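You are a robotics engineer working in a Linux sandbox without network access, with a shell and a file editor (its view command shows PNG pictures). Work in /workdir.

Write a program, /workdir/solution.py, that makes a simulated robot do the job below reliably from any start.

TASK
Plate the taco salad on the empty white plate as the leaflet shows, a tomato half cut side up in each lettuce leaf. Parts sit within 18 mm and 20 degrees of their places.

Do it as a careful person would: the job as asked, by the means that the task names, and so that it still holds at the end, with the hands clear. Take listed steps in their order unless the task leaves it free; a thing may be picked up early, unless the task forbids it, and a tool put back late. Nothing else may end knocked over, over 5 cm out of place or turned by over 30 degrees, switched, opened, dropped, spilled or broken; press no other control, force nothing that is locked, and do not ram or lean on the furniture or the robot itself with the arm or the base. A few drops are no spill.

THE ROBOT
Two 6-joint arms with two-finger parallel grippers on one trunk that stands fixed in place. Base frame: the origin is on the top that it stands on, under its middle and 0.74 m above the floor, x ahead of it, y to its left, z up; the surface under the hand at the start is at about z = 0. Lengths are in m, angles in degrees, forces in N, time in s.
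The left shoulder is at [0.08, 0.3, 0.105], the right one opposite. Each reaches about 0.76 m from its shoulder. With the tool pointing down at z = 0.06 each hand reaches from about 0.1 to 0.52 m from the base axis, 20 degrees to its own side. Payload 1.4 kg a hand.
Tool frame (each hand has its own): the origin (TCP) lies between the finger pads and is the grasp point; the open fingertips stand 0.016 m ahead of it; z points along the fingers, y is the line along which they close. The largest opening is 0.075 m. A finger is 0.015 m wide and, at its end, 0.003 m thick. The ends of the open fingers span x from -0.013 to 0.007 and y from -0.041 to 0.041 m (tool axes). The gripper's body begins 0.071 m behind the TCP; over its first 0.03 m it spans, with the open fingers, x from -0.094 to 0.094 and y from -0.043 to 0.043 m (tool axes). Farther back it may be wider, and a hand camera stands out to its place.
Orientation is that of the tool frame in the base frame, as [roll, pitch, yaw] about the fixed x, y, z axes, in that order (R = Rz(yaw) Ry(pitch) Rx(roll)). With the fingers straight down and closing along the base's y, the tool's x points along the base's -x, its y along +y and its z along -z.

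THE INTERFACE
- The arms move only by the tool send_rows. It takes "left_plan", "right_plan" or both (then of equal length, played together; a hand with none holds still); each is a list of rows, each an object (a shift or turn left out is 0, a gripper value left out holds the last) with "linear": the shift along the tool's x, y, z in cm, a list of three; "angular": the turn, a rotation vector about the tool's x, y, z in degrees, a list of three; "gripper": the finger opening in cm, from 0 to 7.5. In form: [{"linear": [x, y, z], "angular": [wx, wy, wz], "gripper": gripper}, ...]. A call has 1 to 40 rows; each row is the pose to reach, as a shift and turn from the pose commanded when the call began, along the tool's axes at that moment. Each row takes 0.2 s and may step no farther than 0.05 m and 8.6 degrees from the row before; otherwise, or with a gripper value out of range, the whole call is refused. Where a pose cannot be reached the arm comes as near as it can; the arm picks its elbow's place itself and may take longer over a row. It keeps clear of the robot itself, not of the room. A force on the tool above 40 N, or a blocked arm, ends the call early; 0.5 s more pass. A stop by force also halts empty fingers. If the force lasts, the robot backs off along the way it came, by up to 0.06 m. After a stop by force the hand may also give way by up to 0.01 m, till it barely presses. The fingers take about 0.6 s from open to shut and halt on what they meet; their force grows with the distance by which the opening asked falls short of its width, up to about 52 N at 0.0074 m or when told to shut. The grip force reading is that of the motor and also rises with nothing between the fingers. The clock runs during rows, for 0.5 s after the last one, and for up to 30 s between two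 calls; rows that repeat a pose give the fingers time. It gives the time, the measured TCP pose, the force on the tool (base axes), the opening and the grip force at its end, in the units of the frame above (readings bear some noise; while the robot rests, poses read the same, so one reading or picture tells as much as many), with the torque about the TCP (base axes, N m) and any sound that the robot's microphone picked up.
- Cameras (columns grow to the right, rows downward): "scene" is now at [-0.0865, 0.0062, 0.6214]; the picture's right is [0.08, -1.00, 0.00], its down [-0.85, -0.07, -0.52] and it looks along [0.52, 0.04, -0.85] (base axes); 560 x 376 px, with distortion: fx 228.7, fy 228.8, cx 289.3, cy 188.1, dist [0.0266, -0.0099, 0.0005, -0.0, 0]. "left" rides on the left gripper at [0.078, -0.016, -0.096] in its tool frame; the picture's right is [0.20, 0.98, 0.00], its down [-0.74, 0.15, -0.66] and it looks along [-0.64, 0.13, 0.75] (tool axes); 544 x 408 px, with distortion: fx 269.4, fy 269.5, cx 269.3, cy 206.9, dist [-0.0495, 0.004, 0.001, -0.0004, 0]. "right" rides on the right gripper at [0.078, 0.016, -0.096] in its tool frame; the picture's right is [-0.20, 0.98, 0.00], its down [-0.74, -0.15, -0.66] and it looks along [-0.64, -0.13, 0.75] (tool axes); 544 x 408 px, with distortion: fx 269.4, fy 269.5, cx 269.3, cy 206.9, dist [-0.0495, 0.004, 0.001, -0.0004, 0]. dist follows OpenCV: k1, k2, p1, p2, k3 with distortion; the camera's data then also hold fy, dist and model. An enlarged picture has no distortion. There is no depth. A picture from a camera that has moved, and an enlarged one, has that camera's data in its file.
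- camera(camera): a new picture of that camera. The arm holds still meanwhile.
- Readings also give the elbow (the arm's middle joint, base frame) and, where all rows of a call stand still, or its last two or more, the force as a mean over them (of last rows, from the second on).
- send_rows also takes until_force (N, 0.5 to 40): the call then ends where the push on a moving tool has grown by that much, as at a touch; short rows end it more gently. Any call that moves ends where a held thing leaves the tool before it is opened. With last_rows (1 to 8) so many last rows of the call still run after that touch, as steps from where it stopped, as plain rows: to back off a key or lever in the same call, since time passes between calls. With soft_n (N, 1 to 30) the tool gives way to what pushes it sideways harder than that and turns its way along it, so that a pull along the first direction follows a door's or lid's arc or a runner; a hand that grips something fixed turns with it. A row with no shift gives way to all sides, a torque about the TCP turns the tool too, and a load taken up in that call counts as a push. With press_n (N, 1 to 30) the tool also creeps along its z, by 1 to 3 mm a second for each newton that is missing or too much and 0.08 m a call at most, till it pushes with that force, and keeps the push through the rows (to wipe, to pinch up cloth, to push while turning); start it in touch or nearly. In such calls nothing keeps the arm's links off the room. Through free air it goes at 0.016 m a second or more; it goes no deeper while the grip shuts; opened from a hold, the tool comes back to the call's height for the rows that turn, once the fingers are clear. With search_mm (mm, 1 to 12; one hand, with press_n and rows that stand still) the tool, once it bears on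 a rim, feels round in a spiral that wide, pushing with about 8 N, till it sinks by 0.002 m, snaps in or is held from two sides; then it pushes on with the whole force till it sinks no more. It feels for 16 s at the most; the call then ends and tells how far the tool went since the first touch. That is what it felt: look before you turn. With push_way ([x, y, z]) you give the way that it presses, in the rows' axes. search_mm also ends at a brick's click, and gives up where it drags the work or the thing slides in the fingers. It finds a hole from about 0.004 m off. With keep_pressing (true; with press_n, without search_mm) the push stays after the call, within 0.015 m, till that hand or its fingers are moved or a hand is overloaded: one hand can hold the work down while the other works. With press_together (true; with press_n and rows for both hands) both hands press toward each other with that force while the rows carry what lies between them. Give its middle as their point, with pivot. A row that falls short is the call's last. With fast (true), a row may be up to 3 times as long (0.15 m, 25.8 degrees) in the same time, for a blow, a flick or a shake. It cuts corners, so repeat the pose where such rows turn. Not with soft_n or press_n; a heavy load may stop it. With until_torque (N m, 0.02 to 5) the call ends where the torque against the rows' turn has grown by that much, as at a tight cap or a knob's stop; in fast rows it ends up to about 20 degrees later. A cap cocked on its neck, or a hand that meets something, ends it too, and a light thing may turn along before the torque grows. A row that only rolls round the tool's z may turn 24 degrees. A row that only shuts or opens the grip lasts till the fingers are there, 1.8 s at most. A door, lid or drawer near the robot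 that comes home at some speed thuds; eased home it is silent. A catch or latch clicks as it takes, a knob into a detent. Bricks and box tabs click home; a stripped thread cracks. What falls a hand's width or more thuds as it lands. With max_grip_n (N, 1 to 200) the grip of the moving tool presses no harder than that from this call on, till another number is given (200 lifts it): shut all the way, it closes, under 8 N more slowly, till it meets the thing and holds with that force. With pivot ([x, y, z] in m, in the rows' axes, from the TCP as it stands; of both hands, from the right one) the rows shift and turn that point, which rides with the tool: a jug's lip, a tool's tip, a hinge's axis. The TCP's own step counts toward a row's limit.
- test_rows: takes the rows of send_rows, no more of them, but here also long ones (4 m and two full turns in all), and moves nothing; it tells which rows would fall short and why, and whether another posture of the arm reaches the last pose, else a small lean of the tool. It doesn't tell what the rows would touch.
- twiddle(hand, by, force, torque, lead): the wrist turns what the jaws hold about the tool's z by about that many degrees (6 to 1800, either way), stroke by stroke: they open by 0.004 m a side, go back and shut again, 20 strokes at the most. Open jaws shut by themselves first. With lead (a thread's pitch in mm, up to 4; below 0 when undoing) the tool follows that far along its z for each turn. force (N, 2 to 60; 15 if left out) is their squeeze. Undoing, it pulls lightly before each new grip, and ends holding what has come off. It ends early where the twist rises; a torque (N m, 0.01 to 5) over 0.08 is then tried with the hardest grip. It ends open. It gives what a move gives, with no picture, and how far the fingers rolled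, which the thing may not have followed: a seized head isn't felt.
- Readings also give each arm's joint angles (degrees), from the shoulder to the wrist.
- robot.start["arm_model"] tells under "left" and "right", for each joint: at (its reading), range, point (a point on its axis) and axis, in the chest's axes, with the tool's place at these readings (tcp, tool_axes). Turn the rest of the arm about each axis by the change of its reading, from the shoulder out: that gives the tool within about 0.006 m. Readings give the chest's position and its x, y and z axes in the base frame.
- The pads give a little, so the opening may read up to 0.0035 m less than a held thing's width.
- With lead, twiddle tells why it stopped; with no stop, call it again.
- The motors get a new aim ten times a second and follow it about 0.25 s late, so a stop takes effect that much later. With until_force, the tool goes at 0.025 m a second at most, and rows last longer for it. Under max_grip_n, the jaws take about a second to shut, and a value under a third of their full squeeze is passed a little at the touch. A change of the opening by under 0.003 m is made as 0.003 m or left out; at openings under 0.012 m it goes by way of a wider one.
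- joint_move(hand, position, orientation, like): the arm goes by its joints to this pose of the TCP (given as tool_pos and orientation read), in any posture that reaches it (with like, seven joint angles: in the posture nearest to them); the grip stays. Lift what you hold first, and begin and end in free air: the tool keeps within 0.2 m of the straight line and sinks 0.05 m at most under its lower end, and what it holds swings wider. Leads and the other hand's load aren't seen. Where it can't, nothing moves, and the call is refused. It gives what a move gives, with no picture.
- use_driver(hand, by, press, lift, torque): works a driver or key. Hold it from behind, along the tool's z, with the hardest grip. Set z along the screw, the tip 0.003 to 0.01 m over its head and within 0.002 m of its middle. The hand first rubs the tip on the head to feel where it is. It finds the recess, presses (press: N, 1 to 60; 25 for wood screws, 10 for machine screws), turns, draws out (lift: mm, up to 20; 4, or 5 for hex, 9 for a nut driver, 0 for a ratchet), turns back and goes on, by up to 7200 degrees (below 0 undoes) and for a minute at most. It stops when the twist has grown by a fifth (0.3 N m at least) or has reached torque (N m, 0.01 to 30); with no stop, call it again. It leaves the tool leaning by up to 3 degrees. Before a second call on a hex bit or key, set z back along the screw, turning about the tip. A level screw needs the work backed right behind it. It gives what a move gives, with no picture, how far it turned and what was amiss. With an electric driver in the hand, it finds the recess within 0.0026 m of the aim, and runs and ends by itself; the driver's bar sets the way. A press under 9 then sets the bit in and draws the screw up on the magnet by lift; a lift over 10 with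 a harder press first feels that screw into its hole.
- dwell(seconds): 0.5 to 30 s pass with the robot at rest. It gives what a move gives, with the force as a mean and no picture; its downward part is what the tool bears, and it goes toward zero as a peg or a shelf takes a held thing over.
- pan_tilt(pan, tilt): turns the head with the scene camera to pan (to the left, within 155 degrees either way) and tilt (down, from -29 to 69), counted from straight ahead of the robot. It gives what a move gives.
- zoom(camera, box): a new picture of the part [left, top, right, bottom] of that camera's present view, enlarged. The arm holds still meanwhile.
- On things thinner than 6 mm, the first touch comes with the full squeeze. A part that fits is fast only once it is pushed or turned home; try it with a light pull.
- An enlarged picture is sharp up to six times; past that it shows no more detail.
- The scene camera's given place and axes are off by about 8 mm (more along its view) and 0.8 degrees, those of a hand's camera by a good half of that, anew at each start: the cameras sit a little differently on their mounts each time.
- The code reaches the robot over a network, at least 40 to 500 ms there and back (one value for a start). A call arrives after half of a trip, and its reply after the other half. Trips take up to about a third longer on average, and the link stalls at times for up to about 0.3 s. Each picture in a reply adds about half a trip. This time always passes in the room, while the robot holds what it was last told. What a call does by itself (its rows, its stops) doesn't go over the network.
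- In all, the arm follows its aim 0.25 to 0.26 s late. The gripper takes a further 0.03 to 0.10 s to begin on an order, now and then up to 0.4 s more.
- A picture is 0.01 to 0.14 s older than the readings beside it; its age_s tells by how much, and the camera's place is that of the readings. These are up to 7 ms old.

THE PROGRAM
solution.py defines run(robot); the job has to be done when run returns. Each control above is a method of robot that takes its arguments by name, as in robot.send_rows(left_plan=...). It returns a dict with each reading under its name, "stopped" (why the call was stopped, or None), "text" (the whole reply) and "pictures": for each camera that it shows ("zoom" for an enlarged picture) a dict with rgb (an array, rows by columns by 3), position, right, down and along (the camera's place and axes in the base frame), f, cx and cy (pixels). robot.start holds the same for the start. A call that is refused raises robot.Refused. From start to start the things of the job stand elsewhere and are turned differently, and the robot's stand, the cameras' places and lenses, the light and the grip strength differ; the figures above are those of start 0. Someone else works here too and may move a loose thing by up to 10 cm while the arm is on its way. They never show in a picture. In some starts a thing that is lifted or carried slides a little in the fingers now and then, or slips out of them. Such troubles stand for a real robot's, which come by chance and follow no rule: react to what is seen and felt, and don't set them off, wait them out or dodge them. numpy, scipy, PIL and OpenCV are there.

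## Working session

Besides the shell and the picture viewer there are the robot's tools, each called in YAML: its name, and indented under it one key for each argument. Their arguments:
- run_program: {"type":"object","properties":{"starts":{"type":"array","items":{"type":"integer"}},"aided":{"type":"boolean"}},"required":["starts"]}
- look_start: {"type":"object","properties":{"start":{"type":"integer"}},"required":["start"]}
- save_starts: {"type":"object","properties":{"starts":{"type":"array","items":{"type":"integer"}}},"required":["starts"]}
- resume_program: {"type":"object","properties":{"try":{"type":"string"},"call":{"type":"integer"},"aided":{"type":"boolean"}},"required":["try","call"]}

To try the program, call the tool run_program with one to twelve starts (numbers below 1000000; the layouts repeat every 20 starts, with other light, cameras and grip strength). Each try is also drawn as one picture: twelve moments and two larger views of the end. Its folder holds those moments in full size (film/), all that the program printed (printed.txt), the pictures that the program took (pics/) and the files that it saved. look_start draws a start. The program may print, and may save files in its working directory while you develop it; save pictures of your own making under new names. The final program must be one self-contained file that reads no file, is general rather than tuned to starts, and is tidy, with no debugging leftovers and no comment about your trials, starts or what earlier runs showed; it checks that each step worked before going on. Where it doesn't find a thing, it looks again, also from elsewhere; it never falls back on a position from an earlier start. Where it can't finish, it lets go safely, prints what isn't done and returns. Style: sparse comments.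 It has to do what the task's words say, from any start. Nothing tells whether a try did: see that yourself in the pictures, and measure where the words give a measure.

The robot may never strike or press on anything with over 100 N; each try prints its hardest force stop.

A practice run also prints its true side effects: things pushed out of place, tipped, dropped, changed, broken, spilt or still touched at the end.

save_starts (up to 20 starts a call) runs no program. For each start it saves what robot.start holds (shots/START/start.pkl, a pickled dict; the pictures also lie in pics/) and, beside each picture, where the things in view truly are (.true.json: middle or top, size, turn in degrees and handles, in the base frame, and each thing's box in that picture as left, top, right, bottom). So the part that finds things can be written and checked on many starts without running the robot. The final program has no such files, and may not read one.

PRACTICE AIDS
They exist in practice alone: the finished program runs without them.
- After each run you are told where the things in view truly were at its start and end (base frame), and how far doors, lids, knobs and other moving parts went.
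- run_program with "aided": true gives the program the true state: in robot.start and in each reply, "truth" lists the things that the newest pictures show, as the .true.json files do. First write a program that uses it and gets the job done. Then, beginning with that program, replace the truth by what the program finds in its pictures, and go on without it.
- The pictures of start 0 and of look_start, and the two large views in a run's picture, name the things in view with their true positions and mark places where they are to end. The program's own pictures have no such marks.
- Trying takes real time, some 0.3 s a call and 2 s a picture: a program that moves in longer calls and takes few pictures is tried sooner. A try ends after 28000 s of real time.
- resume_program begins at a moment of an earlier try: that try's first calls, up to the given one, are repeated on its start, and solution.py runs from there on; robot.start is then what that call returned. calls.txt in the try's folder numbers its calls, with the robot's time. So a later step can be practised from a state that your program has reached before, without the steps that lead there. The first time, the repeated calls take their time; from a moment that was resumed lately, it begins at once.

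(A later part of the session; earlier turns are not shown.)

```bash
cd /workdir; cat src/e_table.py
```

```text
# --------------------------------------------------------------- the table

STOCK = {'bowl': 1, 'salsa': 1, 'sour cream': 1, 'leaf': 3, 'lime': 2, 'tomato': 3}
SEEDS = {'bowl': ('green', 300, 0.04), 'salsa': ('ripe', 350, 0.03), 'sour cream': ('blue', 100, 0.027),
         'leaf': ('leafy', 700, 0.018), 'lime': ('leafy', 300, 0.016), 'tomato': ('scarlet', 130, 0.015)}
TIPPING = {'bowl': 0.08, 'salsa': 0.08, 'sour cream': 0.08, 'leaf': 0.12, 'lime': 0.15, 'tomato': 0.4}
TILES = [[(0, 1), (0, -1), (-0.7, -1), (-0.7, 1), (-1, 0)], [(0, -2), (0, 2), (-1, -2), (-1, 2), (1, -1.5), (1, 1.5)]]
LEAF_FLOOR = 0.003
# A part that has slipped from the fingers may lie this high, on top of another, and tip more than usual.
PERCHES = (0.0, 0.018, 0.034)
FALLEN_TIPPING = {**TIPPING, 'bowl': 0.16, 'salsa': 0.28, 'sour cream': 0.28}


class Part:
    def __init__(self, kind, T, doubt=0.0, perch=0.0, fell=False):
        self.kind, self.T, self.doubt, self.perch, self.fell = kind, T, doubt, perch, fell
        self.stops = self.snags = 0
        self.hidden = False
        self.seen, self.verdict = None, (0.0, 0.0)  #D

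    @property
    def points(self):
        return apply(self.T, SHAPES[self.kind])

    def surroundings(self, margin):
        return np.vstack([self.points + step for step in ring(margin, 0, count=4)])


def tipping_cost(kind, tilt, tip):
    usual = tilt / tip
    if kind == 'tomato':
        return np.interp(tilt / DEG, (0, 58, 75, 160, 175), (0, 0.02, 0.25, 0.25, 0.06))
    return 0.008 * np.minimum(usual, 4) + (0 if kind == 'lime' else 0.05 * np.maximum(usual - 4, 0) ** 2)


def mirrored(T, eye):
    """The other pose of a tomato half that has the same outline: its cut face turned toward the eye, or away."""
    face = apply(T, 0.008 * UP)
    sight = (face - eye) / np.linalg.norm(face - eye)
    axis = T[:3, 2] - 2 * (T[:3, 2] @ sight) * sight
    other = pose(rot(swing(axis)), face - 0.008 * axis)
    rise = Part('tomato', other).points[:, 2].min() - Part('tomato', T).points[:, 2].min()
    return shifted(other, -rise * sight / sight[2])


def holds(leaf, T):
    return leaf.kind == 'leaf' and np.linalg.norm(apply(inv(leaf.T), T[:3, 3])[:2] / (0.036, 0.018)) < 1


def resting(kind, T, level):
    """The poses T, raised or lowered till the part stands on this level."""
    return shifted(T, np.multiply.outer(level - apply(T, SHAPES[kind])[..., 2].min(-1), UP))


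class Table:
    """What is known of the things on the table."""

    def __init__(self, head):
        self.head, self.parts, self.disproved, self.fallen = head, [], [], {}
        self.plate = self.leaflet = self.facing = None

    @property
    def layout(self):
        return pose(rot_z(self.facing), self.plate)

    def on_plate(self, T):
        return gap(T, pose(p=self.plate)) < 0.135

    def missing(self):
        return [kind for kind, count in STOCK.items() if sum(part.kind == kind for part in self.parts) < count]

    def ground(self, matcher, kind, T):
        """The height of what a part stands on, and how unsure that is."""
        if self.on_plate(T):
            return FLOOR + LEAF_FLOOR * (kind == 'tomato' and any(holds(part, T) for part in self.parts)), 0.002
        if kind in ('bowl', 'salsa', 'sour cream'):
            return 0.004, 0.004
        around = apply(T, SHAPES[kind] * [1.3, 1.3, 0]) * [1, 1, 0]
        pale = (matcher.at('white', pose(), around) > 0).sum()
        wood = (matcher.at('wood', pose(), around) > 0).sum()
        return (BOARD if pale > 2 * wood else 0.0), (0.002 if min(pale, wood) < 0.1 * (pale + wood) else 0.004)

    def level(self, matcher, kind, T, perch):
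        level, unsure = (perch, 0.007) if perch else self.ground(matcher, kind, T)
        return level, np.hypot(unsure, matcher.view.height_doubt)

    def borne(self, part):
        """Whether something under the part stands high enough to bear it on its perch."""
        tops = [other.points[:, 2].max() for other in self.parts
                if not other.fell and gap(other.T, part.T) < np.abs(SHAPES[other.kind]).max() + 0.015]
        on_rim = abs(gap(part.T, pose(p=self.plate)) - 0.138) < 0.018
        return part.perch < max([PLATE_RIM[0, 2] * on_rim, *tops]) + 0.006

    def fit(self, matcher, kind, T, reach, lean=np.eye(3), perch=0.0):
        """A standing part's pose near T, and the verdict on it. It has this lean unless another fits far better."""
        eye = matcher.view.T[:3, 3]
        matcher.hide([part for part in self.parts if not holds(part, T) and not holds(Part(kind, T), part.T)
                      and 0.03 < gap(part.T, T) < 0.16
                      and np.linalg.norm(part.T[:3, 3] - eye) < np.linalg.norm(T[:3, 3] - eye)])
        start = T

        def cost(poses):
            rise = apply(poses, SHAPES[kind][::3])[..., 2].min(1) - level
            astray = np.linalg.norm(poses[:, :2, 3] - start[:2, 3], axis=1) / (2 * reach)
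            return (matcher.misfit(kind, poses) + 0.02 * (rise / unsure) ** 2 + 0.01 * astray ** 2
                    + tipping_cost(kind, tilt_of(poses), tip))

        tip = (FALLEN_TIPPING if kind in self.fallen else TIPPING)[kind]
        level, unsure = self.level(matcher, kind, T, perch)
        if reach > 0.008:
            grid = shifted(T, np.mgrid[-7:8, -7:8, :1].reshape(3, -1).T * reach / 3)
            T = grid[(cost(grid) - 0.4 * matcher.in_sight(kind, grid)).argmin()]
        T = search(cost, T, [0.005, 0.005, 0.002, tip, tip, 0.2], 12)
        if kind == 'bowl':
            turned = T @ pose(rot_z(np.arange(48) * 7.5 * DEG))
            T = turned[cost(turned).argmin()]
        level, unsure = self.level(matcher, kind, T, perch)
        guesses = [T, mirrored(T, eye)] if kind == 'tomato' and tilt_of(T) > 0.4 else [T]
        fits = np.array([search(cost, guess, [0.002, 0.002, 0.002, tip / 2, tip / 2, 0.05], 10) for guess in guesses])
        tipped = fits[cost(fits).argmin()]
        plain = pose(lean @ rot_z(yaw_of(tipped)), tipped[:3, 3])
        plain = search(cost, resting(kind, plain, level), [0.003, 0.003, 0.002, 0, 0, 0.08], 9)
        costs = cost(np.array([plain, tipped]))
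        self.gain = costs[0] - costs[1], tilt_of(tipped)  #D
        T = plain if costs[0] < costs[1] + (0.11 if kind == 'leaf' else 0.07) else tipped
        return T, matcher.verdict(kind, T)

    def track(self, matcher, part, reach, close=False):
        """Finds a known part again near where it was. Tells whether it is there; None if the view doesn't show."""
        matcher.hide([])
        if matcher.in_sight(part.kind, part.T) < 0.3:
            return None
        keep_lean = close and part.kind != 'tomato'
        T, verdict = self.fit(matcher, part.kind, part.T, reach, rot(swing(part.T[:3, 2]) * keep_lean), part.perch)
        for perch in PERCHES if close and part.fell else ():
            guess = shifted(levelled(T), matcher.view.lift(T[:3, 3], perch - part.perch))
            other, misfit = self.fit(matcher, part.kind, guess, reach, perch=perch)
            log('  perch', perch, round(misfit, 2), 'against', part.perch, round(verdict, 2))  #D
            if misfit < min(verdict - 0.03, 0.7) and self.borne(Part(part.kind, other, perch=perch)):
                T, verdict, part.perch = other, misfit, perch
        share, expected = matcher.in_sight(part.kind, T), matcher.in_sight(part.kind, part.T)
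        part.verdict = verdict, share  #D
        if verdict < 1 and (share > 0.75 or share > 0.45 and (close or gap(T, part.T) > 0.008)):
            part.T = T
            return True
        gone = expected > 0.3 and matcher.verdict(part.kind, part.T) > 1.6 and (verdict > 1.3 or share < 0.12)
        return False if gone else None

    def possible(self, spot):
        ahead, aside, _ = apply(inv(self.leaflet), spot)
        return (ahead < 0 or abs(aside) > 0.26) and 0.06 < np.linalg.norm(spot[:2]) < 0.9 and spot[0] > -0.05

    def detect(self, matchers):
        """Adds the missing parts that show in these views, keeping the best matches of each kind."""
        for kind in self.missing():
            known, tried, cut_off = len(self.parts), set(), []
            room = STOCK[kind] - sum(part.kind == kind for part in self.parts)
            for matcher in matchers * 2 if kind in ('leaf', 'lime', 'tomato') else matchers:
                for spots in self.unexplained(matcher, kind):
                    if (matcher, *spots[1]) not in tried:
                        tried.add((matcher, *spots[1]))
                        for perch in PERCHES if kind in self.fallen else PERCHES[:1]:
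                            cut_off += self.try_at(matcher, kind, spots + matcher.view.lift(spots, perch), perch)
            for part in cut_off:
                if not self.twin(part):
                    spot = part.T[:3, 3]
                    self.try_at(Matcher(self.head.zoom(part.surroundings(0.06)), spot), kind, spot[None], part.perch)
            self.parts[known:] = sorted(self.parts[known:], key=lambda part: part.doubt)[:room]

    def twin(self, part):
        """The known part that lies where this one would."""
        return next((other for other in self.parts
                     if gap(other.T, part.T) < 0.02 and (part.kind, other.kind) != ('tomato', 'leaf')), None)

    def unexplained(self, matcher, kind):
        """For each patch of this kind's colour that no known part covers, its middle and its thickest spot."""
        name, least, height = SEEDS[kind]
        mask = filled(grown(matcher.masks[name], 0.001 * matcher.scale))
        for part in self.parts:
            if part.kind != 'leaf' or kind != 'tomato':
                mask &= ~grown(matcher.view.cover(part.points), 0.003 * matcher.scale)
        for blob in blobs(mask, least * 1e-6 * matcher.scale ** 2):
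            thickest = np.unravel_index(depth_inside(blob).argmax(), blob.shape)[::-1]
            spots = matcher.view.on_level([np.argwhere(blob).mean(0)[::-1], thickest], height)
            if self.possible(spots[0]):
                yield spots

    def try_at(self, matcher, kind, spots, perch):
        """Adds a part that fits near these spots; one that the picture's edge cuts off is given back instead."""
        turns = rot_z(np.arange(24) * 15 * DEG)
        if kind == 'tomato':
            turns = np.concatenate([turns[::2] @ rot([tip, 0, 0]) for tip in (0.0, 0.45, 0.9, 3.0)])
        elif kind in LIPS and kind in self.fallen:
            turns = np.concatenate([turns[::2] @ rot([tip, 0, 0]) for tip in (0.0, 0.35, 0.7, 1.0)])
        elif kind == 'bowl' and kind in self.fallen:
            turns = np.concatenate([turns, *(lean @ turns[::2] for lean in rot(ring(0.5, 0, count=8)))])
        offsets = np.vstack([ring(radius, 0, count=8) for radius in (0.001, 0.006, 0.013, 0.025)])
        if kind == 'bowl':
            spots = spots - 0.007 * UP
        poses = pose(turns[:, None, None], spots[:, None] + offsets).reshape(-1, 4, 4)
        poses = resting(kind, poses, perch or 0.005)
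        matcher.hide([])
        scores = matcher.misfit(kind, poses)
        if scores.min() > 0.85:
            return []
        T, verdict = self.fit(matcher, kind, poses[scores.argmin()], 0.005, perch=perch)
        log('  try', kind, T[:3, 3] * 1e3, round(scores.min(), 2), round(verdict, 2), round(matcher.in_sight(kind, T), 2), level=2)  #D
        verdict += np.clip(2 * (gap(self.fallen.get(kind, T), T) - 0.1), 0, 0.4)
        refuted = sum(old.kind == kind and old.perch == perch and gap(old.T, T) < 0.02 for old in self.disproved)
        part = Part(kind, T, verdict + 0.4 * refuted + 0.12 * bool(perch), perch, kind in self.fallen)
        if not self.borne(part):
            return []
        if (np.abs(matcher.view.project(part.points) / matcher.view.size - 0.5) > 0.5).any():
            return [part] if verdict < 1 else []
        twin = self.twin(part)
        around = ring(np.abs(SHAPES[kind]).max() + 0.012, 0) + T[:3, 3] * [1, 1, 0]
        ground = np.fmax(*(matcher.at(name, pose(), around) for name in ('wood', 'white')))
        if verdict < 0.9 and matcher.in_sight(kind, T) > 0.3 and (self.on_plate(T) or (ground > 0).mean() > 0.2):
            part.verdict = verdict, 1  #D
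            if twin is None:
                self.parts.append(part)
            elif twin.kind == kind and part.doubt < twin.doubt:
                twin.T, twin.doubt, twin.perch = T, part.doubt, perch
        return []

    def follow_plate(self, view):
        """Takes the plate's place from this view, and with it that of what lies on it. Gives how far it has moved."""
        plate = find_rim(view)[0]
        if plate is None:
            return 0.0
        moved = np.linalg.norm(plate - self.plate)
        for part in self.parts:
            if moved > 0.006 and self.on_plate(part.T):
                part.T = shifted(part.T, plate - self.plate)
        self.plate = plate
        return moved

    def survey(self):
        """Looks at all parts from the head, and searches the table for those that aren't where they were."""
        self.follow_plate(self.head.look())
        waiting = sorted(self.parts, key=lambda part: part.T[0, 3])
        centres, matchers = [self.plate], []
        while centres:
            centre = centres.pop()
            near = [part for part in waiting if gap(part.T, pose(p=centre)) < 0.2]
            points = [part.surroundings(0.03) for part in near]
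            view = self.head.zoom(np.vstack(points + [ring(0.165, 0.02) + centre] * (centre is self.plate)))
            if centre is self.plate:
                self.follow_plate(view)
            matcher = Matcher(view, centre)
            for part in near:
                waiting.remove(part)
                if self.track(matcher, part, 0.005) is False and not (part.fell or part.hidden):
                    log('  lost', part.kind, part.T[:3, 3] * 1e3, part.verdict)  #D
                    self.parts.remove(part)
            matchers.append(matcher)
            centres = [part.T[:3, 3] for part in waiting[:1]]
        known = list(self.parts)
        for tiles in TILES:
            if self.missing() or any(part.doubt > 0.75 for part in self.parts[len(known):]):
                centres = [apply(self.layout, np.array([0.03 + 0.24 * x, 0.27 * y, 0.02])) for x, y in tiles]
                matchers += [Matcher(self.head.zoom(ring(0.2, 0) + centre), centre) for centre in centres]
                self.parts = list(known)
                self.detect(matchers)
```

```bash
cd /workdir; cat src/g_main.py
```

```text
# ----------------------------------------------------------------- the job

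MOST_TRIES = 6


def name_of(place):
    kind, bearing = place
    return kind if bearing is None else f'{kind} at {bearing} degrees'


class Cook:
    def __init__(self, robot):
        self.robot = robot
        self.head = Head(robot)
        self.arms = [Arm(robot, side) for side in ('left', 'right')]
        self.table = Table(self.head)
        self.planner = Planner(self.table, self.arms)
        self.tries = {place: 0 for step in STEPS for place in step}
        self.passed = set()

    def park(self):
        """Swings the arms aside, out of the head's sight and out of each other's way."""
        for arm in self.arms:
            for escape in (arm.sidestep, arm.retrace, arm.sidestep, None):
                if not arm.parked:
                    arm.parked = arm.move(*self.planner.way(arm, arm.folded(arm.outward * 110 * DEG, 0.28)), grip=0.075)
                if not arm.parked and escape:
                    escape()
            if not arm.parked:
                raise Trouble(f'the {arm.side} arm is blocked')
            arm.trail = [arm.aim]

    def find_setting(self):
        """Finds the plate and the leaflet."""
        table = self.table
        for pan, tilt in ((8, 54), (-20, 50), (35, 50), (8, 40)):
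            self.robot.pan_tilt(pan=pan, tilt=tilt)
            view = self.head.look()
            table.plate = find_rim(view)[0]
            table.leaflet = None if table.plate is None else find_leaflet(view, table.plate)
            if table.leaflet is not None:
                self.head.white = plate_colour(view, table.plate)
                return
        raise Trouble('the plate or the leaflet was not found')

    def view_plate(self, arm):
        """Views of the plate from the hand and from the head, taken while the plate stood still."""
        table = self.table
        for _ in range(4):
            x, y, _ = table.plate - arm.chain.base
            shots = []
            for roll, back, height in ((-1.2, 0.07, 0.1), (0.0, 0.08, 0.11), (1.2, 0.07, 0.1), (0.3, 0.075, 0.075)):
                yaw = np.arctan2(y, x) + roll * arm.outward
                tool = pose(rot_z(yaw) @ DOWN, table.plate - back * heading(yaw) + height * UP)
                arm.move(*(self.planner.way(arm, tool) if arm.parked else [tool]))
                shots.append((arm.look(), arm.read))
            self.park()
            moved = table.follow_plate(self.head.look())
            overview = self.head.zoom(ring(0.17, 0.02) + table.plate)
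            if max(moved, table.follow_plate(overview)) < 0.008:
                arm.white = np.mean([plate_colour(view, table.plate) for view, _ in shots], 0)
                return arm, shots, overview
        raise Trouble('the plate does not stand still')

    def prepare(self):
        table = self.table
        self.park()
        self.find_setting()
        calibrate(self.head, [self.view_plate(arm) for arm in self.arms])
        table.follow_plate(self.head.look())
        found = find_leaflet(self.head.view, table.plate)
        table.leaflet = table.leaflet if found is None else found
        table.facing = table_direction(self.head.view, yaw_of(table.leaflet))
        log('facing', table.facing / DEG, round(yaw_of(table.leaflet) / DEG, 1), 'plate', table.plate * 1e3)  #D

    def lookouts(self, arm, kind):
        """Tool poses to search from: round the spot where such a part has fallen, then all over the table."""
        side, base = arm.outward, arm.chain.base
        to_plate = arm.chain.azimuth(pose(DOWN, self.table.plate))
        stands = [(to_plate, 0.42, 0), (to_plate, 0.2, 0), (-1.2 * side, 0.2, 0), (-0.3 * side, 0.25, 0),
                  (-0.2 * side, 0.42, 0), (0.3 * side, 0.4, 0), (0.4 * side, 0.2, 0), (1.1 * side, 0.2, 0)]
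        if kind in self.table.fallen:
            x, y, _ = self.table.fallen[kind][:3, 3] - base
            stands[:0] = [(np.arctan2(y, x), np.hypot(x, y), roll) for roll in (0, 1.7, -1.7)]
        return [arm.leaned(pose(rot_z(azimuth + roll) @ DOWN, base + out * heading(azimuth) + 0.13 * UP))
                for azimuth, out, roll in stands if 0.15 < out < 0.45]

    def search_by_hand(self, kind):
        """Looks over the table from the hands, for a part that the head doesn't see."""
        table, planner = self.table, self.planner
        for arm in self.arms:
            for tool in self.lookouts(arm, kind):
                room = min(planner.hand_rooms(tool[None], 0.075, None, tool).min(), planner.wall_room(tool))
                if kind in table.missing() and room > 0.02:
                    arm.move(*planner.way(arm, tool))
                    known = len(table.parts)
                    table.detect([Matcher(arm.look(), tool[:3, 3] * [1, 1, 0])])
                    for part in table.parts[known:]:
                        part.hidden = True
            self.park()

    def shown(self, place):
        """The pose that the leaflet shows for this place."""
        kind, bearing = place
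        angle = (bearing or 0) * DEG
        out = 0 if bearing is None else CIRCLE
        return resting(kind, self.table.layout @ pose(rot_z(angle + FACING.get(kind, 0)), out * heading(angle)), FLOOR)

    def target(self, place):
        """The pose to aim at: the one shown, but for a tomato the nearest in the middle of the leaf that lies there."""
        T = self.shown(place)
        leaf = self.occupant(('leaf', place[1]), 1.5) if place[0] == 'tomato' else None
        if not leaf:
            return T
        along = np.clip(apply(inv(leaf.T), T[:3, 3])[0] / 2, -0.003, 0.003)
        return resting('tomato', pose(T[:3, :3], apply(leaf.T, np.array([along, 0, 0]))), FLOOR + LEAF_FLOOR)

    def fault(self, part, place):
        """How far the part is from this place, as a share of what is allowed."""
        target = self.target(place)
        away = max(gap(part.T, target), gap(part.T, self.shown(place)))
        turn = wrap(yaw_of(part.T) - yaw_of(target), PERIOD[part.kind]) if part.kind in PERIOD else 0.0
        return max(away / 0.018, abs(turn) / (20 * DEG), tilt_of(part.T) / (32 * DEG))

    def occupant(self, place, leeway=None):
        """The part that lies well enough in this place. Only where the plate is still bare is a retry worth much."""
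        strict = place[0] in ('bowl', 'leaf') and place not in self.passed and self.tries[place] < 1.9
        leeway = leeway or (0.62 if strict else 0.92 if place[0] == 'tomato' else 0.85)
        return next((part for part in self.table.parts
                     if part.kind == place[0] and self.fault(part, place) < leeway), None)

    def open_places(self):
        """The places still to be filled in the first step that has any."""
        self.passed |= {place for place in self.tries if self.occupant(place)}
        for step in STEPS:
            places = [place for place in step if not self.occupant(place) and self.tries[place] < MOST_TRIES]
            if places:
                return places
        return []

    def choose(self, places):
        """The next move: the place, the part, the arm, and the spot to stop at if it can't go straight there."""
        table = self.table
        settled = [self.occupant(place, None if tries < MOST_TRIES else 2) for place, tries in self.tries.items()]
        pairs = [(place, part, self.target(place)) for place in places for part in table.parts
                 if part.kind == place[0] and part not in settled]
        near = [pair for pair in pairs if gap(pair[1].T, pair[2]) < 0.04]
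        others = [pair for pair in pairs if not any(pair[0] == place or pair[1] is part for place, part, _ in near)]
        options = []
        for group in (near, [pair for pair in others if table.on_plate(pair[1].T)], others):
            if not options or options[0][0] > 80:
                options = sorted(options + self.options(group), key=lambda option: option[0])
        log('options', [(round(o[0], 1), o[1][1], o[3].side[0], o[4] is not None) for o in options[:2]])  #D
        return options[0][1:] if options else None

    def options(self, pairs):
        """The moves for these places and parts, each with its cost."""
        transfer = self.planner.transfer
        options = [(transfer(arm, part, target)[0] + 8 * gap(part.T, target) + 3 * part.snags, place, part, arm, None)
                   for place, part, target in pairs for arm in self.arms]
        direct = min((option[0] for option in options), default=0)
        for part, (place, _, target) in {pair[1]: pair for pair in pairs}.items():
            if direct > (40 if part.stops or gap(part.T, target) < 0.04 else 7.5) and part.stops < 4:
                spot = self.planner.halfway(part, target)
                options += [(transfer(arm, part, spot, True)[0] + 6 + 8 * gap(part.T, target), place, part, arm, spot)
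                            for arm in self.arms]
        return options

    def in_reach(self, plan, arm, part, *details):
        """The cheapest tool pose by this plan at which the arm stays clear of the robot."""
        planner = self.planner
        for _ in range(24):
            cost, tool = plan(arm, part, *details)
            self.cost = cost  #D
            if cost > 80:
                planner.failed = [(which, T, min(weight, 10), spread) for which, T, weight, spread in planner.failed]
                break
            if planner.body_room(tool) > 0.06 or arm.reaches(*self.way_above(arm, tool), tool, play=0.004):
                return tool
            log('  refused', round(cost, 1), round(self.planner.body_room(tool) * 1e3))  #D
            planner.avoid(arm, tool, 100, spread=0.04)
        raise OutOfReach(f'the {arm.side} arm finds no way with the {part.kind}')

    def way_above(self, arm, tool):
        above = shifted(tool, 0.06 * UP)
        if arm.parked:
            return self.planner.way(arm, above)
        return [shifted(arm.tool, 0.02 * UP), shifted(above, 0.02 * UP), above]

    def hover(self, arm, part, tool):
        """Looks at the part from above this tool pose. A small shift is put down to the hand's reckoning."""
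        if not arm.move(*self.way_above(arm, tool)):
            self.planner.avoid(arm, tool, 20)
            raise Trouble(f'the hand did not get above the {part.kind}')
        before, perch = part.T, part.perch
        matcher = Matcher(arm.look(part.surroundings(0.08 if part.fell else 0.04)), part.T[:3, 3])
        seen = self.table.track(matcher, part, 0.012, close=True)
        log('  hover', part.kind, seen, part.verdict, 'shift', (part.T - before)[:3, 3] * 1e3, 'z', round(part.points[:, 2].min() * 1e3, 1), 'tilt', round(tilt_of(part.T) / DEG), truth_of(part))  #D
        keep_view('hover', matcher.view, part, before, arm)  #D
        if seen is False:
            self.table.parts.remove(part)
            self.table.disproved.append(part)
        if seen is False or seen is None and not self.table.on_plate(part.T):
            self.planner.avoid(arm, tool, 3)
            raise Trouble(f'the {part.kind} is not where it was')
        if perch == part.perch == 0 and gap(before, part.T) < 0.028:
            error = (before - part.T)[:3, 3] * [1, 1, 0]
            arm.correct(error)
            part.T = shifted(part.T, error)

    def plan_pick(self, arm, part, target, free):
        """The tool's pose and opening for the grasp, checked by the hand's camera."""
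        tool = self.in_reach(self.planner.transfer, arm, part, target, free)
        for _ in range(3):
            self.hover(arm, part, tool)
            planned, tool = tool, self.in_reach(self.planner.transfer, arm, part, target, free, tool)
            if gap(tool, arm.tool) < 0.035 and turn_from(planned, tool) < 25 * DEG:
                width = WIDTH[part.kind]
                room = self.planner.hand_rooms(tool[None], width + 0.011, part, part.T).min()
                return tool, width + (0.0102 if room < 0.004 else 2 * min(room + 0.002, 0.011))
        raise Trouble(f'the {part.kind} does not show clearly')

    def pick(self, arm, part, tool, opening):
        arm.move(shifted(tool, -0.04 * tool[:3, 2]), grip=opening, speed=0.1)
        there = arm.approach(tool, -0.02 * tool[:3, 2])
        high = arm.tool[2, 3] - tool[2, 3]
        there = there and high < (0.009 if part.kind == 'bowl' else 0.014)
        if there and high > 0.004 and part.kind != 'bowl':
            part.T = shifted(part.T, high * UP)
        if there:
            close_on(arm, part, tool)
        held = there and holding(arm, part)
        log('  shut', held, arm.width, arm.squeeze, 'tilt', slant(tool), 'opening', round(opening * 1e3), 'elbow', round(arm.chain.inverse(tool)[2] / DEG))  #D
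        if not held:
            self.planner.avoid(arm, tool, 3)
            raise Trouble(f'the fingers missed the {part.kind}')

    def in_hand(self, arm, part, grasp, view):
        """The grasp as the hand's camera shows it. Its distance from the camera is taken as known."""
        expected = arm.tool @ inv(grasp)
        matcher = Matcher(view, expected[:3, 3])
        sight = (expected - view.T)[:3, 3] / np.linalg.norm((expected - view.T)[:3, 3])
        loose = 0.12 if part.kind in PERIOD else 0.03

        def cost(poses):
            slid = (poses - expected)[:, :3, 3]
            return (matcher.misfit(part.kind, poses) + (slid @ sight / 0.006) ** 2
                    + 0.02 * np.log1p((slid ** 2).sum(1) / 0.003 ** 2)
                    + 0.03 * (turn_from(expected, poses) / loose) ** 2)

        T = search(cost, expected, np.repeat([0.004, loose], 3))
        verdict = matcher.verdict(part.kind, T)
        log('  in hand', round(verdict, 2), arm.tool[:3, :3].T @ (T - expected)[:3, 3] * 1e3, np.degrees(arm.tool[:3, :3].T @ rotvec(T[:3, :3] @ expected[:3, :3].T)), arm.width, arm.squeeze, truth_of(Part(part.kind, T)))  #D
        keep_view('hand', view, Part(part.kind, T), expected, arm)  #D
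        if verdict > 1.1 and not holding(arm, part):
            raise Trouble(f'the {part.kind} slipped')
        return inv(T) @ arm.tool if verdict <= 1.1 else grasp

    def carry(self, arm, part, end):
        """Brings the part to above this tool pose."""
        grasp = inv(part.T) @ arm.tool
        for speed in (0.15, 0.06):
            arrived = arm.move(*self.planner.route(arm, part, arm.tool, end), speed=speed)
            part.T = arm.tool @ inv(grasp)
            if arrived:
                return
            if not holding(arm, part):
                raise Trouble(f'the {part.kind} slipped')
        raise Trouble(f'the arm was stopped with the {part.kind}')

    def align(self, arm, view, part):
        """Corrects the hand's reckoning and its view by the plate's rim. Tells whether the rim is in its place."""
        plate, clear = self.table.plate, copy.copy(view)
        for other in self.table.parts:
            if other.kind == 'bowl' and other is not part:
                clear.blocked = view.blocked | grown(view.cover(other.points), 4)
        ahead = (PLATE_RIM + plate)[(PLATE_RIM + plate - view.T[:3, 3]) @ view.T[:3, 2] > 0.04]
        due = np.isfinite(sample(woodiness(clear), view.project(ahead))).sum() if len(ahead) else 0
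        fits = [match_rim(clear, plate, arm.tool[:3, 3], *settings)
                for settings in (((0.004, 0.002, 0.012), (14, 7, 3)), ((0.008, 0.002, 0.015), (30, 14, 7, 3)))]
        counts = [len(edges[0]) for edges, _ in fits]
        best = int(counts[1] > 1.2 * counts[0])
        error = fits[best][1][:3]
        log('  rim', counts, due, error * 1e3)  #D
        if counts[best] > max(18, 0.35 * due) and np.linalg.norm(error) < 0.03:
            arm.correct(error)
            view.T, view.height_doubt = shifted(view.T, error), 0.002
            return True
        return due < 30

    def align_on_leaf(self, arm, view, target):
        """Corrects the hand's reckoning along the leaf at this place, a way that the rim tells little about."""
        for leaf in self.table.parts:
            if holds(leaf, target):
                matcher = Matcher(view, leaf.T[:3, 3])
                T, verdict = self.table.fit(matcher, 'leaf', leaf.T, 0.005)
                error = leaf.T[:3, 0] @ (leaf.T - T)[:3, 3]
                log('  leaf', round(verdict, 2), round(matcher.in_sight('leaf', T), 2), round(error * 1e3, 1))  #D
                if verdict < 1.5 and matcher.in_sight('leaf', T) > 0.45 and abs(error) < 0.012:
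                    arm.correct(error * heading(yaw_of(leaf.T)))

    def put(self, arm, part, target, free):
        grasp, tool = inv(part.T) @ arm.tool, None
        for _ in range(4):
            planned, tool = tool, self.in_reach(self.planner.set_down, arm, part, grasp, target, free, tool)
            log('  set down', round(self.cost, 1), 'tilt', slant(tool), 'lean', round(tilt_of(tool @ inv(grasp)) / DEG), 'off', ((tool @ inv(grasp)) - target)[:3, 3] * 1e3, 'elbow', round(arm.chain.inverse(tool)[2] / DEG), level=1 if planned is not None else 2)  #D
            if planned is not None and gap(tool, arm.tool) < 0.025 and turn_from(planned, tool) < 20 * DEG:
                break
            self.carry(arm, part, tool)
            view = arm.look()
            grasp = self.in_hand(arm, part, grasp, view)
            view.blocked |= grown(view.cover(apply(arm.tool @ inv(grasp), SHAPES[part.kind])), 12)
            found = self.align(arm, view, part)
            if found and part.kind == 'tomato':
                self.align_on_leaf(arm, view, target)
            part.T = arm.tool @ inv(grasp)
            if not found and not free:
                raise Trouble('the plate is not where it was')
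        # Inside a leaf the fingers open higher up, where they don't push against its ends.
        self.lower(arm, part, shifted(tool, (0.0035 if part.kind == 'tomato' and not free else 0.001) * UP))
        part.T = resting(part.kind, levelled(part.T), apply(target, SHAPES[part.kind])[:, 2].min())
        self.let_go(arm)
        arm.move(shifted(arm.tool, 0.025 * UP), grip=0.075)
        view = arm.look()
        if self.align(arm, view, part):
            self.table.track(Matcher(view, part.T[:3, 3]), part, 0.005, close=True)
        log('  put', part.verdict, (part.T - target)[:3, 3] * 1e3, 'yaw', round(wrap(yaw_of(part.T) - yaw_of(target), np.pi) / DEG), 'tilt', round(tilt_of(part.T) / DEG), truth_of(part))  #D
        keep_view('put', view, part, target, arm)  #D

    def lower(self, arm, part, tool):
        """Comes down with the part onto this tool pose."""
        grasp = inv(part.T) @ arm.tool
        arm.move(shifted(tool, UP * (arm.tool[2, 3] - tool[2, 3])), speed=0.1)
        arm.approach(tool, 0.014 * UP)
        if holding(arm, part) and arm.tool[2, 3] > tool[2, 3] + 0.009:
            arm.approach(tool, 0.014 * UP)
        part.T = arm.tool @ inv(grasp)
        if holding(arm, part) and arm.tool[2, 3] > tool[2, 3] + 0.014:
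            self.planner.avoid(arm, tool, 5)
            raise Trouble(f'the {part.kind} did not come down')

    def let_go(self, arm):
        arm.release()
        back = shifted(arm.tool, -0.025 * arm.tool[:3, 2])
        arm.move(back, shifted(back, 0.025 * UP), speed=0.08)

    def put_back(self, arm, part, start):
        """Returns a part that is still held to where it was taken from. Tells whether it got there."""
        with contextlib.suppress(Trouble, self.robot.Refused):
            if holding(arm, part):
                self.carry(arm, part, start)
                self.lower(arm, part, shifted(start, 0.001 * UP))
        return holding(arm, part)

    def bring(self, place, part, arm, spot):
        """Moves the part to its place, or to this spot on the way."""
        table, free = self.table, spot is not None
        target = spot if free else self.target(place)
        tool, opening = self.plan_pick(arm, part, target, free)
        if self.occupant(place) is part:
            self.passed.add(place)
            return
        self.tries[place] += 0 if free else 0.6
        riders = [(other, inv(part.T) @ other.T) for other in table.parts
                  if other.kind == 'tomato' and holds(part, other.T)]
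        start = None
        try:
            self.pick(arm, part, tool, opening)
            if part.fell:
                table.fallen.pop(part.kind, None)
            start, part.perch, part.snags, part.fell = tool, 0.0, 0, False
            for rider, _ in riders:
                table.parts.remove(rider)
            self.put(arm, part, target, free)
            part.hidden = False
        except (Trouble, self.robot.Refused):
            if start is not None and not self.put_back(arm, part, start):
                table.parts.remove(part)
                table.fallen[part.kind] = part.T
            self.let_go(arm)
            raise
        finally:
            for rider, seat in riders * (start is not None):
                rider.T = part.T @ seat
                table.parts.append(rider)

    def undone(self):
        return [place for place in self.tries if not self.occupant(place, 1)]

    def work(self):
        for _ in range(50):
            self.park()
            self.table.survey()
            report(self)  #D
            places = self.open_places()
            if not places:
                return
            choice = self.choose(places)
            if choice is None:
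                self.tries[places[0]] += 1.5
                self.search_by_hand(places[0][0])
                continue
            place, part, arm, spot = choice
            self.tries[place] += 0.4 if spot is None else 0.2
            try:
                self.bring(*choice)
                part.stops += spot is not None
            except (Trouble, self.robot.Refused) as trouble:
                print(f'{trouble}; looking again')
                if isinstance(trouble, OutOfReach):
                    part.snags += 1
                else:
                    arm.errors.clear()


def hook(arm, bowl, tool):
    """Takes the brittle bowl without squeezing it: it hangs by its wall, jammed between the nearly shut fingers."""
    grasp = inv(bowl.T) @ tool
    arm.grip(0.0135)
    if arm.squeeze > 1.3:
        log('  not astride', arm.width, arm.squeeze)  #D
        return
    arm.grip(WIDTH['bowl'])
    log('  narrowed', arm.width, arm.squeeze)  #D
    for goal in (canted(tool, bowl), shifted(canted(tool, bowl), 0.022 * UP)):
        if not arm.move(goal, speed=0.04):
            arm.move(goal, speed=0.04)
        log('  canted', arm.width, arm.squeeze)  #D
    bowl.T = arm.tool @ inv(grasp)


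def close_on(arm, part, tool):
    if part.kind == 'bowl':
        hook(arm, part, tool)
    elif part.kind in SQUEEZE:
        arm.grip(0, max_grip_n=SQUEEZE[part.kind])
        arm.settle()
    else:
        arm.pinch(WIDTH[part.kind])


def holding(arm, part):
    if part.kind == 'bowl':
        return arm.squeeze > 1.8 and arm.width < 0.011
    return arm.squeeze >= TOUCH and -0.011 < arm.width - WIDTH[part.kind] < 0.005


def run(robot):
    robot = Spy(robot)  #D
    cook = Cook(robot)
    atexit.register(final, cook)  #D
    try:
        cook.prepare()
        cook.work()
        if cook.undone():
            cook.tries.update(dict.fromkeys(cook.undone(), MOST_TRIES - 2))
            cook.work()
    except (Trouble, robot.Refused) as trouble:
        print(f'Giving up: {trouble}')
    with contextlib.suppress(Trouble, robot.Refused):
        cook.park()
    undone = [name_of(place) for place in cook.undone()]
    print('Not done: ' + ', '.join(undone) if undone else 'The taco salad is plated.')
    final(cook)  #D
```

```bash
cd /workdir; cat src/b_arm.py; cat build.sh; ls dev dev/probes; ls runs | tail -30
```

```text
# -------------------------------------------------------------------- arms

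TOUCH = 0.45


class Trouble(Exception):
    pass


class OutOfReach(Trouble):
    pass


def finger_points(opening, side):
    """The corners of a finger's sections, from its tip to its root."""
    z = np.r_[0.016, 0.006, np.arange(-0.004, -0.045, -0.005), -0.052, -0.06]
    back = np.interp(z, (-0.06, -0.036, -0.004, 0.016), (-0.052, -0.039, -0.02, -0.008))
    front = np.interp(z, (-0.06, -0.047, -0.004, 0.016), (0.014, 0.011, 0.007, 0.006))
    thick = np.interp(z, (-0.06, -0.016, 0.016), (0.023, 0.007, 0.003))
    corners = (back, 0 * z), (back, thick), ((back + front) / 2, thick), (front, thick), (front, 0 * z)
    return np.vstack([np.c_[x, side * (opening / 2 + out), z] for x, out in corners])


RAIL = np.array([[x, y, -0.071] for x in np.linspace(-0.09, 0.016, 5) for y in (-0.06, 0, 0.06)])
BODY = np.vstack([RAIL] + [[[x, y, z] for y in (-0.032, 0, 0.032)]
                           for x, z in ((0.066, -0.08), (0.1, -0.1), (-0.125, -0.15), (-0.16, -0.15))])


def rows_for(poses, shift, turn):
    """How many rows of this length each step between these poses takes."""
    steps = inv(poses[:-1]) @ poses[1:]
    return np.maximum(np.linalg.norm(steps[:, :3, 3], axis=1) / shift, turn_from(np.eye(4), steps) / turn)


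def apart(T, poses):
    """How far a hand's parts move, roughly, between T and each of these poses."""
    return np.maximum(np.linalg.norm((poses - T)[:, :3, 3], axis=1), 0.2 * turn_from(T, poses))


class Head:
    """The scene camera."""

    def __init__(self, robot):
        self.robot, self.seat, self.white, self.view = robot, np.eye(4), None, None

    def look(self):
        self.view = View(self.robot.camera(camera='scene')['pictures']['scene'], self.white)
        self.view.T = self.view.given @ self.seat
        return self.view

    def zoom(self, points):
        view = View(self.robot.zoom(camera='scene', box=self.view.box(points))['pictures']['zoom'], self.white)
        view.T = self.view.given @ self.seat @ inv(self.view.given) @ view.given
        return view


class Arm:
    """One arm. Poses given to it and read from it are true ones, by its calibration."""

    def __init__(self, robot, side):
        self.robot, self.side = robot, side
        self.chain = Chain(robot.start, side)
        self.outward = np.sign(self.chain.base[1])
        self.offsets, self.errors = np.zeros(6), []
        self.take(robot.start)
        self.aim = self.read
        self.lens = View(robot.start['pictures'][side])
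        self.mount = self.lens.T = inv(self.read) @ self.lens.given
        self.seat, self.white = np.eye(4), None
        self.reserve = 4 * DEG
        self.parked, self.trail = False, [self.aim]

    def take(self, reply):
        R = Rotation.from_euler('xyz', reply[self.side + '_orientation'], degrees=True).as_matrix()
        self.read = pose(R, reply[self.side + '_tool_pos'])
        self.width, self.squeeze = reply[self.side + '_gripper_width'], reply[self.side + '_grasp_force']
        self.reply = reply  #D

    def true_pose(self, read, offsets):
        q = self.chain.inverse(read)
        return self.chain.forward(q + offsets) @ inv(self.chain.forward(q)) @ read

    def error_at(self, T):
        """What the calibration is off by here, going by the errors seen nearby."""
        return sum((np.multiply.outer(np.exp(-((T[..., :2, 3] - spot) ** 2).sum(-1) / 0.2 ** 2), error)
                    for spot, error in self.errors), np.zeros(3))

    def correct(self, error):
        """Notes that the hand is this far from where it was reckoned."""
        self.errors.append((self.true_pose(self.read, self.offsets)[:2, 3], error))

    def reckon(self, read):
        T = self.true_pose(read, self.offsets)
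        return shifted(T, self.error_at(T))

    @property
    def tool(self):
        return self.reckon(self.read)

    def settle(self):
        """Waits till the arm has stopped swaying."""
        for _ in range(5):
            before = self.read
            self.take(self.robot.dwell(seconds=0.5))
            if np.linalg.norm((self.read - before)[:3, 3]) < 0.0015:
                return

    def look(self, points=None):
        """A view from the hand, enlarged on these points if any are given."""
        self.settle()
        if points is None:
            picture = self.robot.camera(camera=self.side)['pictures'][self.side]
        else:
            box = self.lens.box(apply(inv(self.tool @ self.seat), points))
            picture = self.robot.zoom(camera=self.side, box=box)['pictures']['zoom']
        view = View(picture, self.white)
        view.T, view.height_doubt = self.tool @ self.seat @ inv(self.read) @ view.given, 0.005
        if self.white is not None:
            own = view.cover(apply(self.tool, RAIL))
            for side in (-1, 1):
                own |= view.cover(apply(self.tool, finger_points(self.width, side)))
            dark = (blurred(view.rgb, 0.8) / self.white).max(2) < 0.3
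            view.blocked = grown(grown(own, view.focal[0] / 40) & dark, view.focal[0] / 130)
        return view

    def slack(self, T):
        """How far the wrist and the elbow, and how far all joints, stay from their limits. A straight arm sways."""
        q = self.chain.inverse(shifted(T, -self.error_at(T)))
        stretch = np.minimum(self.chain.limits[3, 1] - np.maximum(q[..., 3], q[..., 3] - self.offsets[3] - DEG),
                             (q[..., 2] - 20 * DEG) / 3) - self.reserve
        rest = np.minimum(self.chain.margin(q), self.chain.margin(q - self.offsets)) - 3 * DEG
        return stretch, np.minimum(stretch, rest)

    def leaned(self, T):
        """The poses T, leaned outward just as far as the wrist needs to reach them."""
        result = T.reshape(-1, 4, 4).copy()
        for _ in range(110):
            short = self.slack(result)[0] < 0
            if not short.any():
                break
            axis = heading(self.chain.azimuth(result[short]) - np.pi / 2)
            result[short, :3, :3] = rot(axis * DEG / 2) @ result[short, :3, :3]
        return result.reshape(T.shape)

    def between(self, A, B):
        """Close-set poses from A to B, along a line that keeps off the arm's foot."""
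        t = np.linspace(0, 1, 60)
        ends = []
        for T in (A, B):
            x, y, z = T[:3, 3] - self.chain.base
            local = pose(rot_z(-np.arctan2(y, x)) @ T[:3, :3] @ DOWN)
            ends.append(np.r_[np.arctan2(y, x), np.hypot(x, y), z, yaw_of(local), swing(local[:3, 2])])
        (a0, r0), (a1, r1) = ends[0][:2], ends[1][:2]
        mix = ends[0] + np.outer(t, ends[1] - ends[0])
        sweep = np.clip(abs(a1 - a0), 1e-4, 3.0)
        radius = r0 * r1 * np.sin(sweep) / (r0 * np.sin(t * sweep) + r1 * np.sin((1 - t) * sweep))
        radius = np.maximum(radius, min(r0, r1, 0.26))
        R = rot_z(mix[:, 0]) @ rot(mix[:, 4:]) @ rot_z(mix[:, 3]) @ DOWN
        return pose(R, self.chain.base + heading(mix[:, 0]) * radius[:, None] + np.outer(mix[:, 2], UP))

    def rows(self, poses):
        steps = inv(self.aim) @ np.array(poses)
        turns = rotvec(steps[:, :3, :3])
        for before, turn in zip(turns, turns[1:]):
            if np.linalg.norm(turn - before) > np.pi:
                turn *= 1 - 2 * np.pi / np.linalg.norm(turn)
        return [{'linear': (T[:3, 3] * 100).tolist(), 'angular': np.degrees(turn).tolist()}
                for T, turn in zip(steps, turns)]

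    def send(self, poses, grip=None, **options):
        """Plays these poses, given as the motors read them. Tells whether all were played."""
        for first in range(0, len(poses), 40):
            batch = np.array(poses[first:first + 40])
            rows = self.rows(batch)
            if grip is not None:
                rows = [dict(row, gripper=float(np.clip(grip * 100, 0, 7.5))) for row in rows]
            reply = self.robot.send_rows(**{self.side + '_plan': rows}, **options)
            self.take(reply)
            if reply['stopped'] or 'out of reach' in reply['text']:
                log('  SHORT', [line for line in reply['text'].split('\n') if 'out of reach' in line])  #D
                self.aim = self.read
                self.trail.extend(batch[:apart(self.aim, batch).argmin()])
                return False
            self.aim = batch[-1]
            self.trail.extend(batch)
        return True

    def trace(self, goals):
        """Close-set poses through these goals, and the joints' readings at them."""
        starts = (self.reckon(self.aim), *goals)
        path = self.leaned(np.concatenate([self.between(A, B) for A, B in zip(starts, goals)]))
        error = self.error_at(shifted(path, -self.error_at(path)))
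        return path, self.chain.inverse(shifted(path, -error)) - self.offsets

    def reaches(self, *goals, play=0.0):
        """Whether the arm gets through these poses without meeting the robot, with this play round the last."""
        q = self.trace(goals)[1]
        poses = [self.chain.forward(row) for row in q[np.linspace(0, len(q) - 1, 36).astype(int)]]
        rows = self.rows([*poses, *shifted(poses[-1], ring(play, -play / 2, count=4))])
        return 'fall short' not in self.robot.test_rows(**{self.side + '_plan': rows})['text']

    def move(self, *goals, speed=0.2, grip=None):
        """Goes through these poses with a soft start and stop. Tells whether it got there."""
        path, q = self.trace(goals)
        elbow = np.abs(np.diff(q[:, 2])) / np.sin(q[1:, 2].clip(0.3, np.pi / 2)) / (0.8 * speed)
        along = np.r_[0, np.cumsum(np.maximum(rows_for(path, 0.2 * speed, 7.5 * DEG), elbow) + 1e-9)]
        self.parked = False
        for count in range(int(along[-1]) + 3, 2 * int(along[-1]) + 20):
            pace = np.minimum(1, np.minimum(0.4 * (np.arange(count) + 1), 0.25 * (count - np.arange(count))))
            marks = np.cumsum(pace) / pace.sum() * along[-1]
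            joints = np.stack([np.interp(marks, along, joint) for joint in q.T], 1)
            poses = np.array([self.aim] + [self.chain.forward(row) for row in joints])
            if rows_for(poses, 0.049, 8.4 * DEG).max() < 1:
                break
        return self.send(poses[1:], grip)

    def retrace(self):
        """Goes back by the way it came from its parking place, leaving out the loops."""
        trail, poses = np.array(self.trail), [self.aim]
        while len(trail):
            distances = apart(poses[-1], trail)
            first = np.argmax(distances <= max(distances.min(), 0.02))
            poses.append(trail[first])
            trail = trail[:first]
        log('  retrace', len(self.trail), len(poses))  #D
        self.move(*map(self.reckon, poses[1:]), speed=0.12, grip=0.075)

    def sidestep(self):
        steps = [shifted(self.tool, 0.07 * heading(self.outward * angle * DEG) + 0.01 * UP)
                 for angle in (0, 45, -45, 90, -90)]
        self.move(next(filter(self.reaches, steps), steps[0]), speed=0.08)

    def approach(self, goal, back):
        """Comes slowly onto the goal, taking out the error that shows shortly before it. It presses on nothing."""
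        near = shifted(goal, back)
        if not self.move(near, speed=0.1):
            return False
        self.settle()
        miss = self.tool[:3, 3] - near[:3, 3]
        log('  miss', miss * 1e3, np.degrees(rotvec(self.tool[:3, :3] @ near[:3, :3].T)), level=2)  #D
        if turn_from(near, self.tool) > 8 * DEG:
            self.reserve += 2 * DEG
            return False
        if np.linalg.norm(miss) > 0.018 or not self.move(shifted(goal, -miss), speed=0.04):
            return False
        rest = self.tool[:3, 3] - goal[:3, 3]
        log('  at', rest * 1e3, self.reply[self.side + '_contact_force'], self.reply['stopped'], level=2)  #D
        if np.hypot(*rest[:2]) > 0.007 or rest[2] > 0.012:
            log('  blocked', rest * 1e3)  #D
            self.move(shifted(self.tool, 0.001 * UP - miss), speed=0.04)
            return False
        if np.abs(rest).max() > 0.0025:
            self.move(shifted(goal, -miss - np.clip(rest, -0.004, 0.004)), speed=0.04)
            log('  miss', miss * 1e3, rest * 1e3, 'then', (self.tool[:3, 3] - goal[:3, 3]) * 1e3)  #D
        high = self.tool[2, 3] - goal[2, 3]
        if high > 0.0035:
            self.move(shifted(goal, [-miss[0], -miss[1], high + 0.001]), speed=0.04)
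            log('  relieved', round(high * 1e3, 1), (self.tool[:3, 3] - goal[:3, 3]) * 1e3)  #D
        return True

    def grip(self, opening, **options):
        self.send([self.aim], opening, **options)

    def pinch(self, width):
        """Closes on soft food by the gripper's least step, begun just off it: a step from a touch would crush it."""
        clear = width + 0.0012
        for steps in (2, 1, 1, 1, 1, 1):
            self.grip(clear + 0.003 * steps)
            for _ in range(steps + 1):
                if self.squeeze < TOUCH:
                    self.grip(self.width - 0.0024)
            if self.squeeze > 1.25:
                return
            log('  touch', self.width * 1e3, self.squeeze)  #D
            clear = self.width + 0.001 + 0.0006 * self.squeeze

    def release(self):
        self.grip(np.clip(self.width + 0.009, 0.016, 0.075))
        self.send([self.aim], max_grip_n=200)

    def folded(self, azimuth, radius=0.17):
        """A pose over the table with the hand turned sideways, so that it stands out least."""
        return pose(rot_z(azimuth - self.outward * np.pi / 2) @ DOWN,
                    self.chain.base + radius * heading(azimuth) + 0.15 * UP)
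#!/bin/sh
cd /workdir
if [ "$1" = final ]; then cat src/*.py | grep -v '#D$' > solution.py; else cat src/*.py dev/spy.py > solution.py; fi
python -m py_compile solution.py
dev:
body.pkl
camfit.pkl
camfit.py
crops.py
data_main.py
drop.py
e.py
ed.py
final_082.py
final_093.py
final_097.py
jfit.py
judge.py
kin.py
lib.py
mkresume.py
probe_main.py
probes
rect.py
rep.py
spy.py
src_082
src_093
src_097
t_al.py
t_al2.py
t_al3.py
t_bias.py
t_body.py
t_cal.py
t_cal2.py
t_calls.py
t_cams.py
t_det.py
t_det2.py
t_disturb.py
t_fin.py
t_fit.py
t_grips.py
t_hover.py
t_hue.py
t_lag.py
t_lag2.py
t_lag3.py
t_parts.py
t_plan.py
t_refit.py
t_rim.py
t_rim2.py
t_rims.py
t_self.py
t_self2.py
t_self3.py
t_self4.py
t_shade.py
t_shape.py
t_surv.py
t_tilt.py
t_tom.py
t_truth.py
t_views.py
t_x.py
tips.py
tr.sh
truecam.py
v.py

dev/probes:
go_on.py
hook.py
lim.py
lime1.py
lime2.py
lime3.py
many.py
one.py
poll.py
pos.py
reach.py
reach2.py
selfc.py
small.py
stuck.py
styles.py
sway.py
thin.py
thin2.py
wall.py
093_start302
093_start305
093_start306
093_start307
093_start308
093_start311
093_start313
093_start314
093_start317
093_start318
093_start319
094_start308
096_start308
097_start321
097_start323
097_start324
097_start326
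097_start328
097_start329
097_start330
097_start332
097_start334
097_start335
097_start336
097_start338
098_start334
099_start334
100_start334
101_start334
102_start334
```

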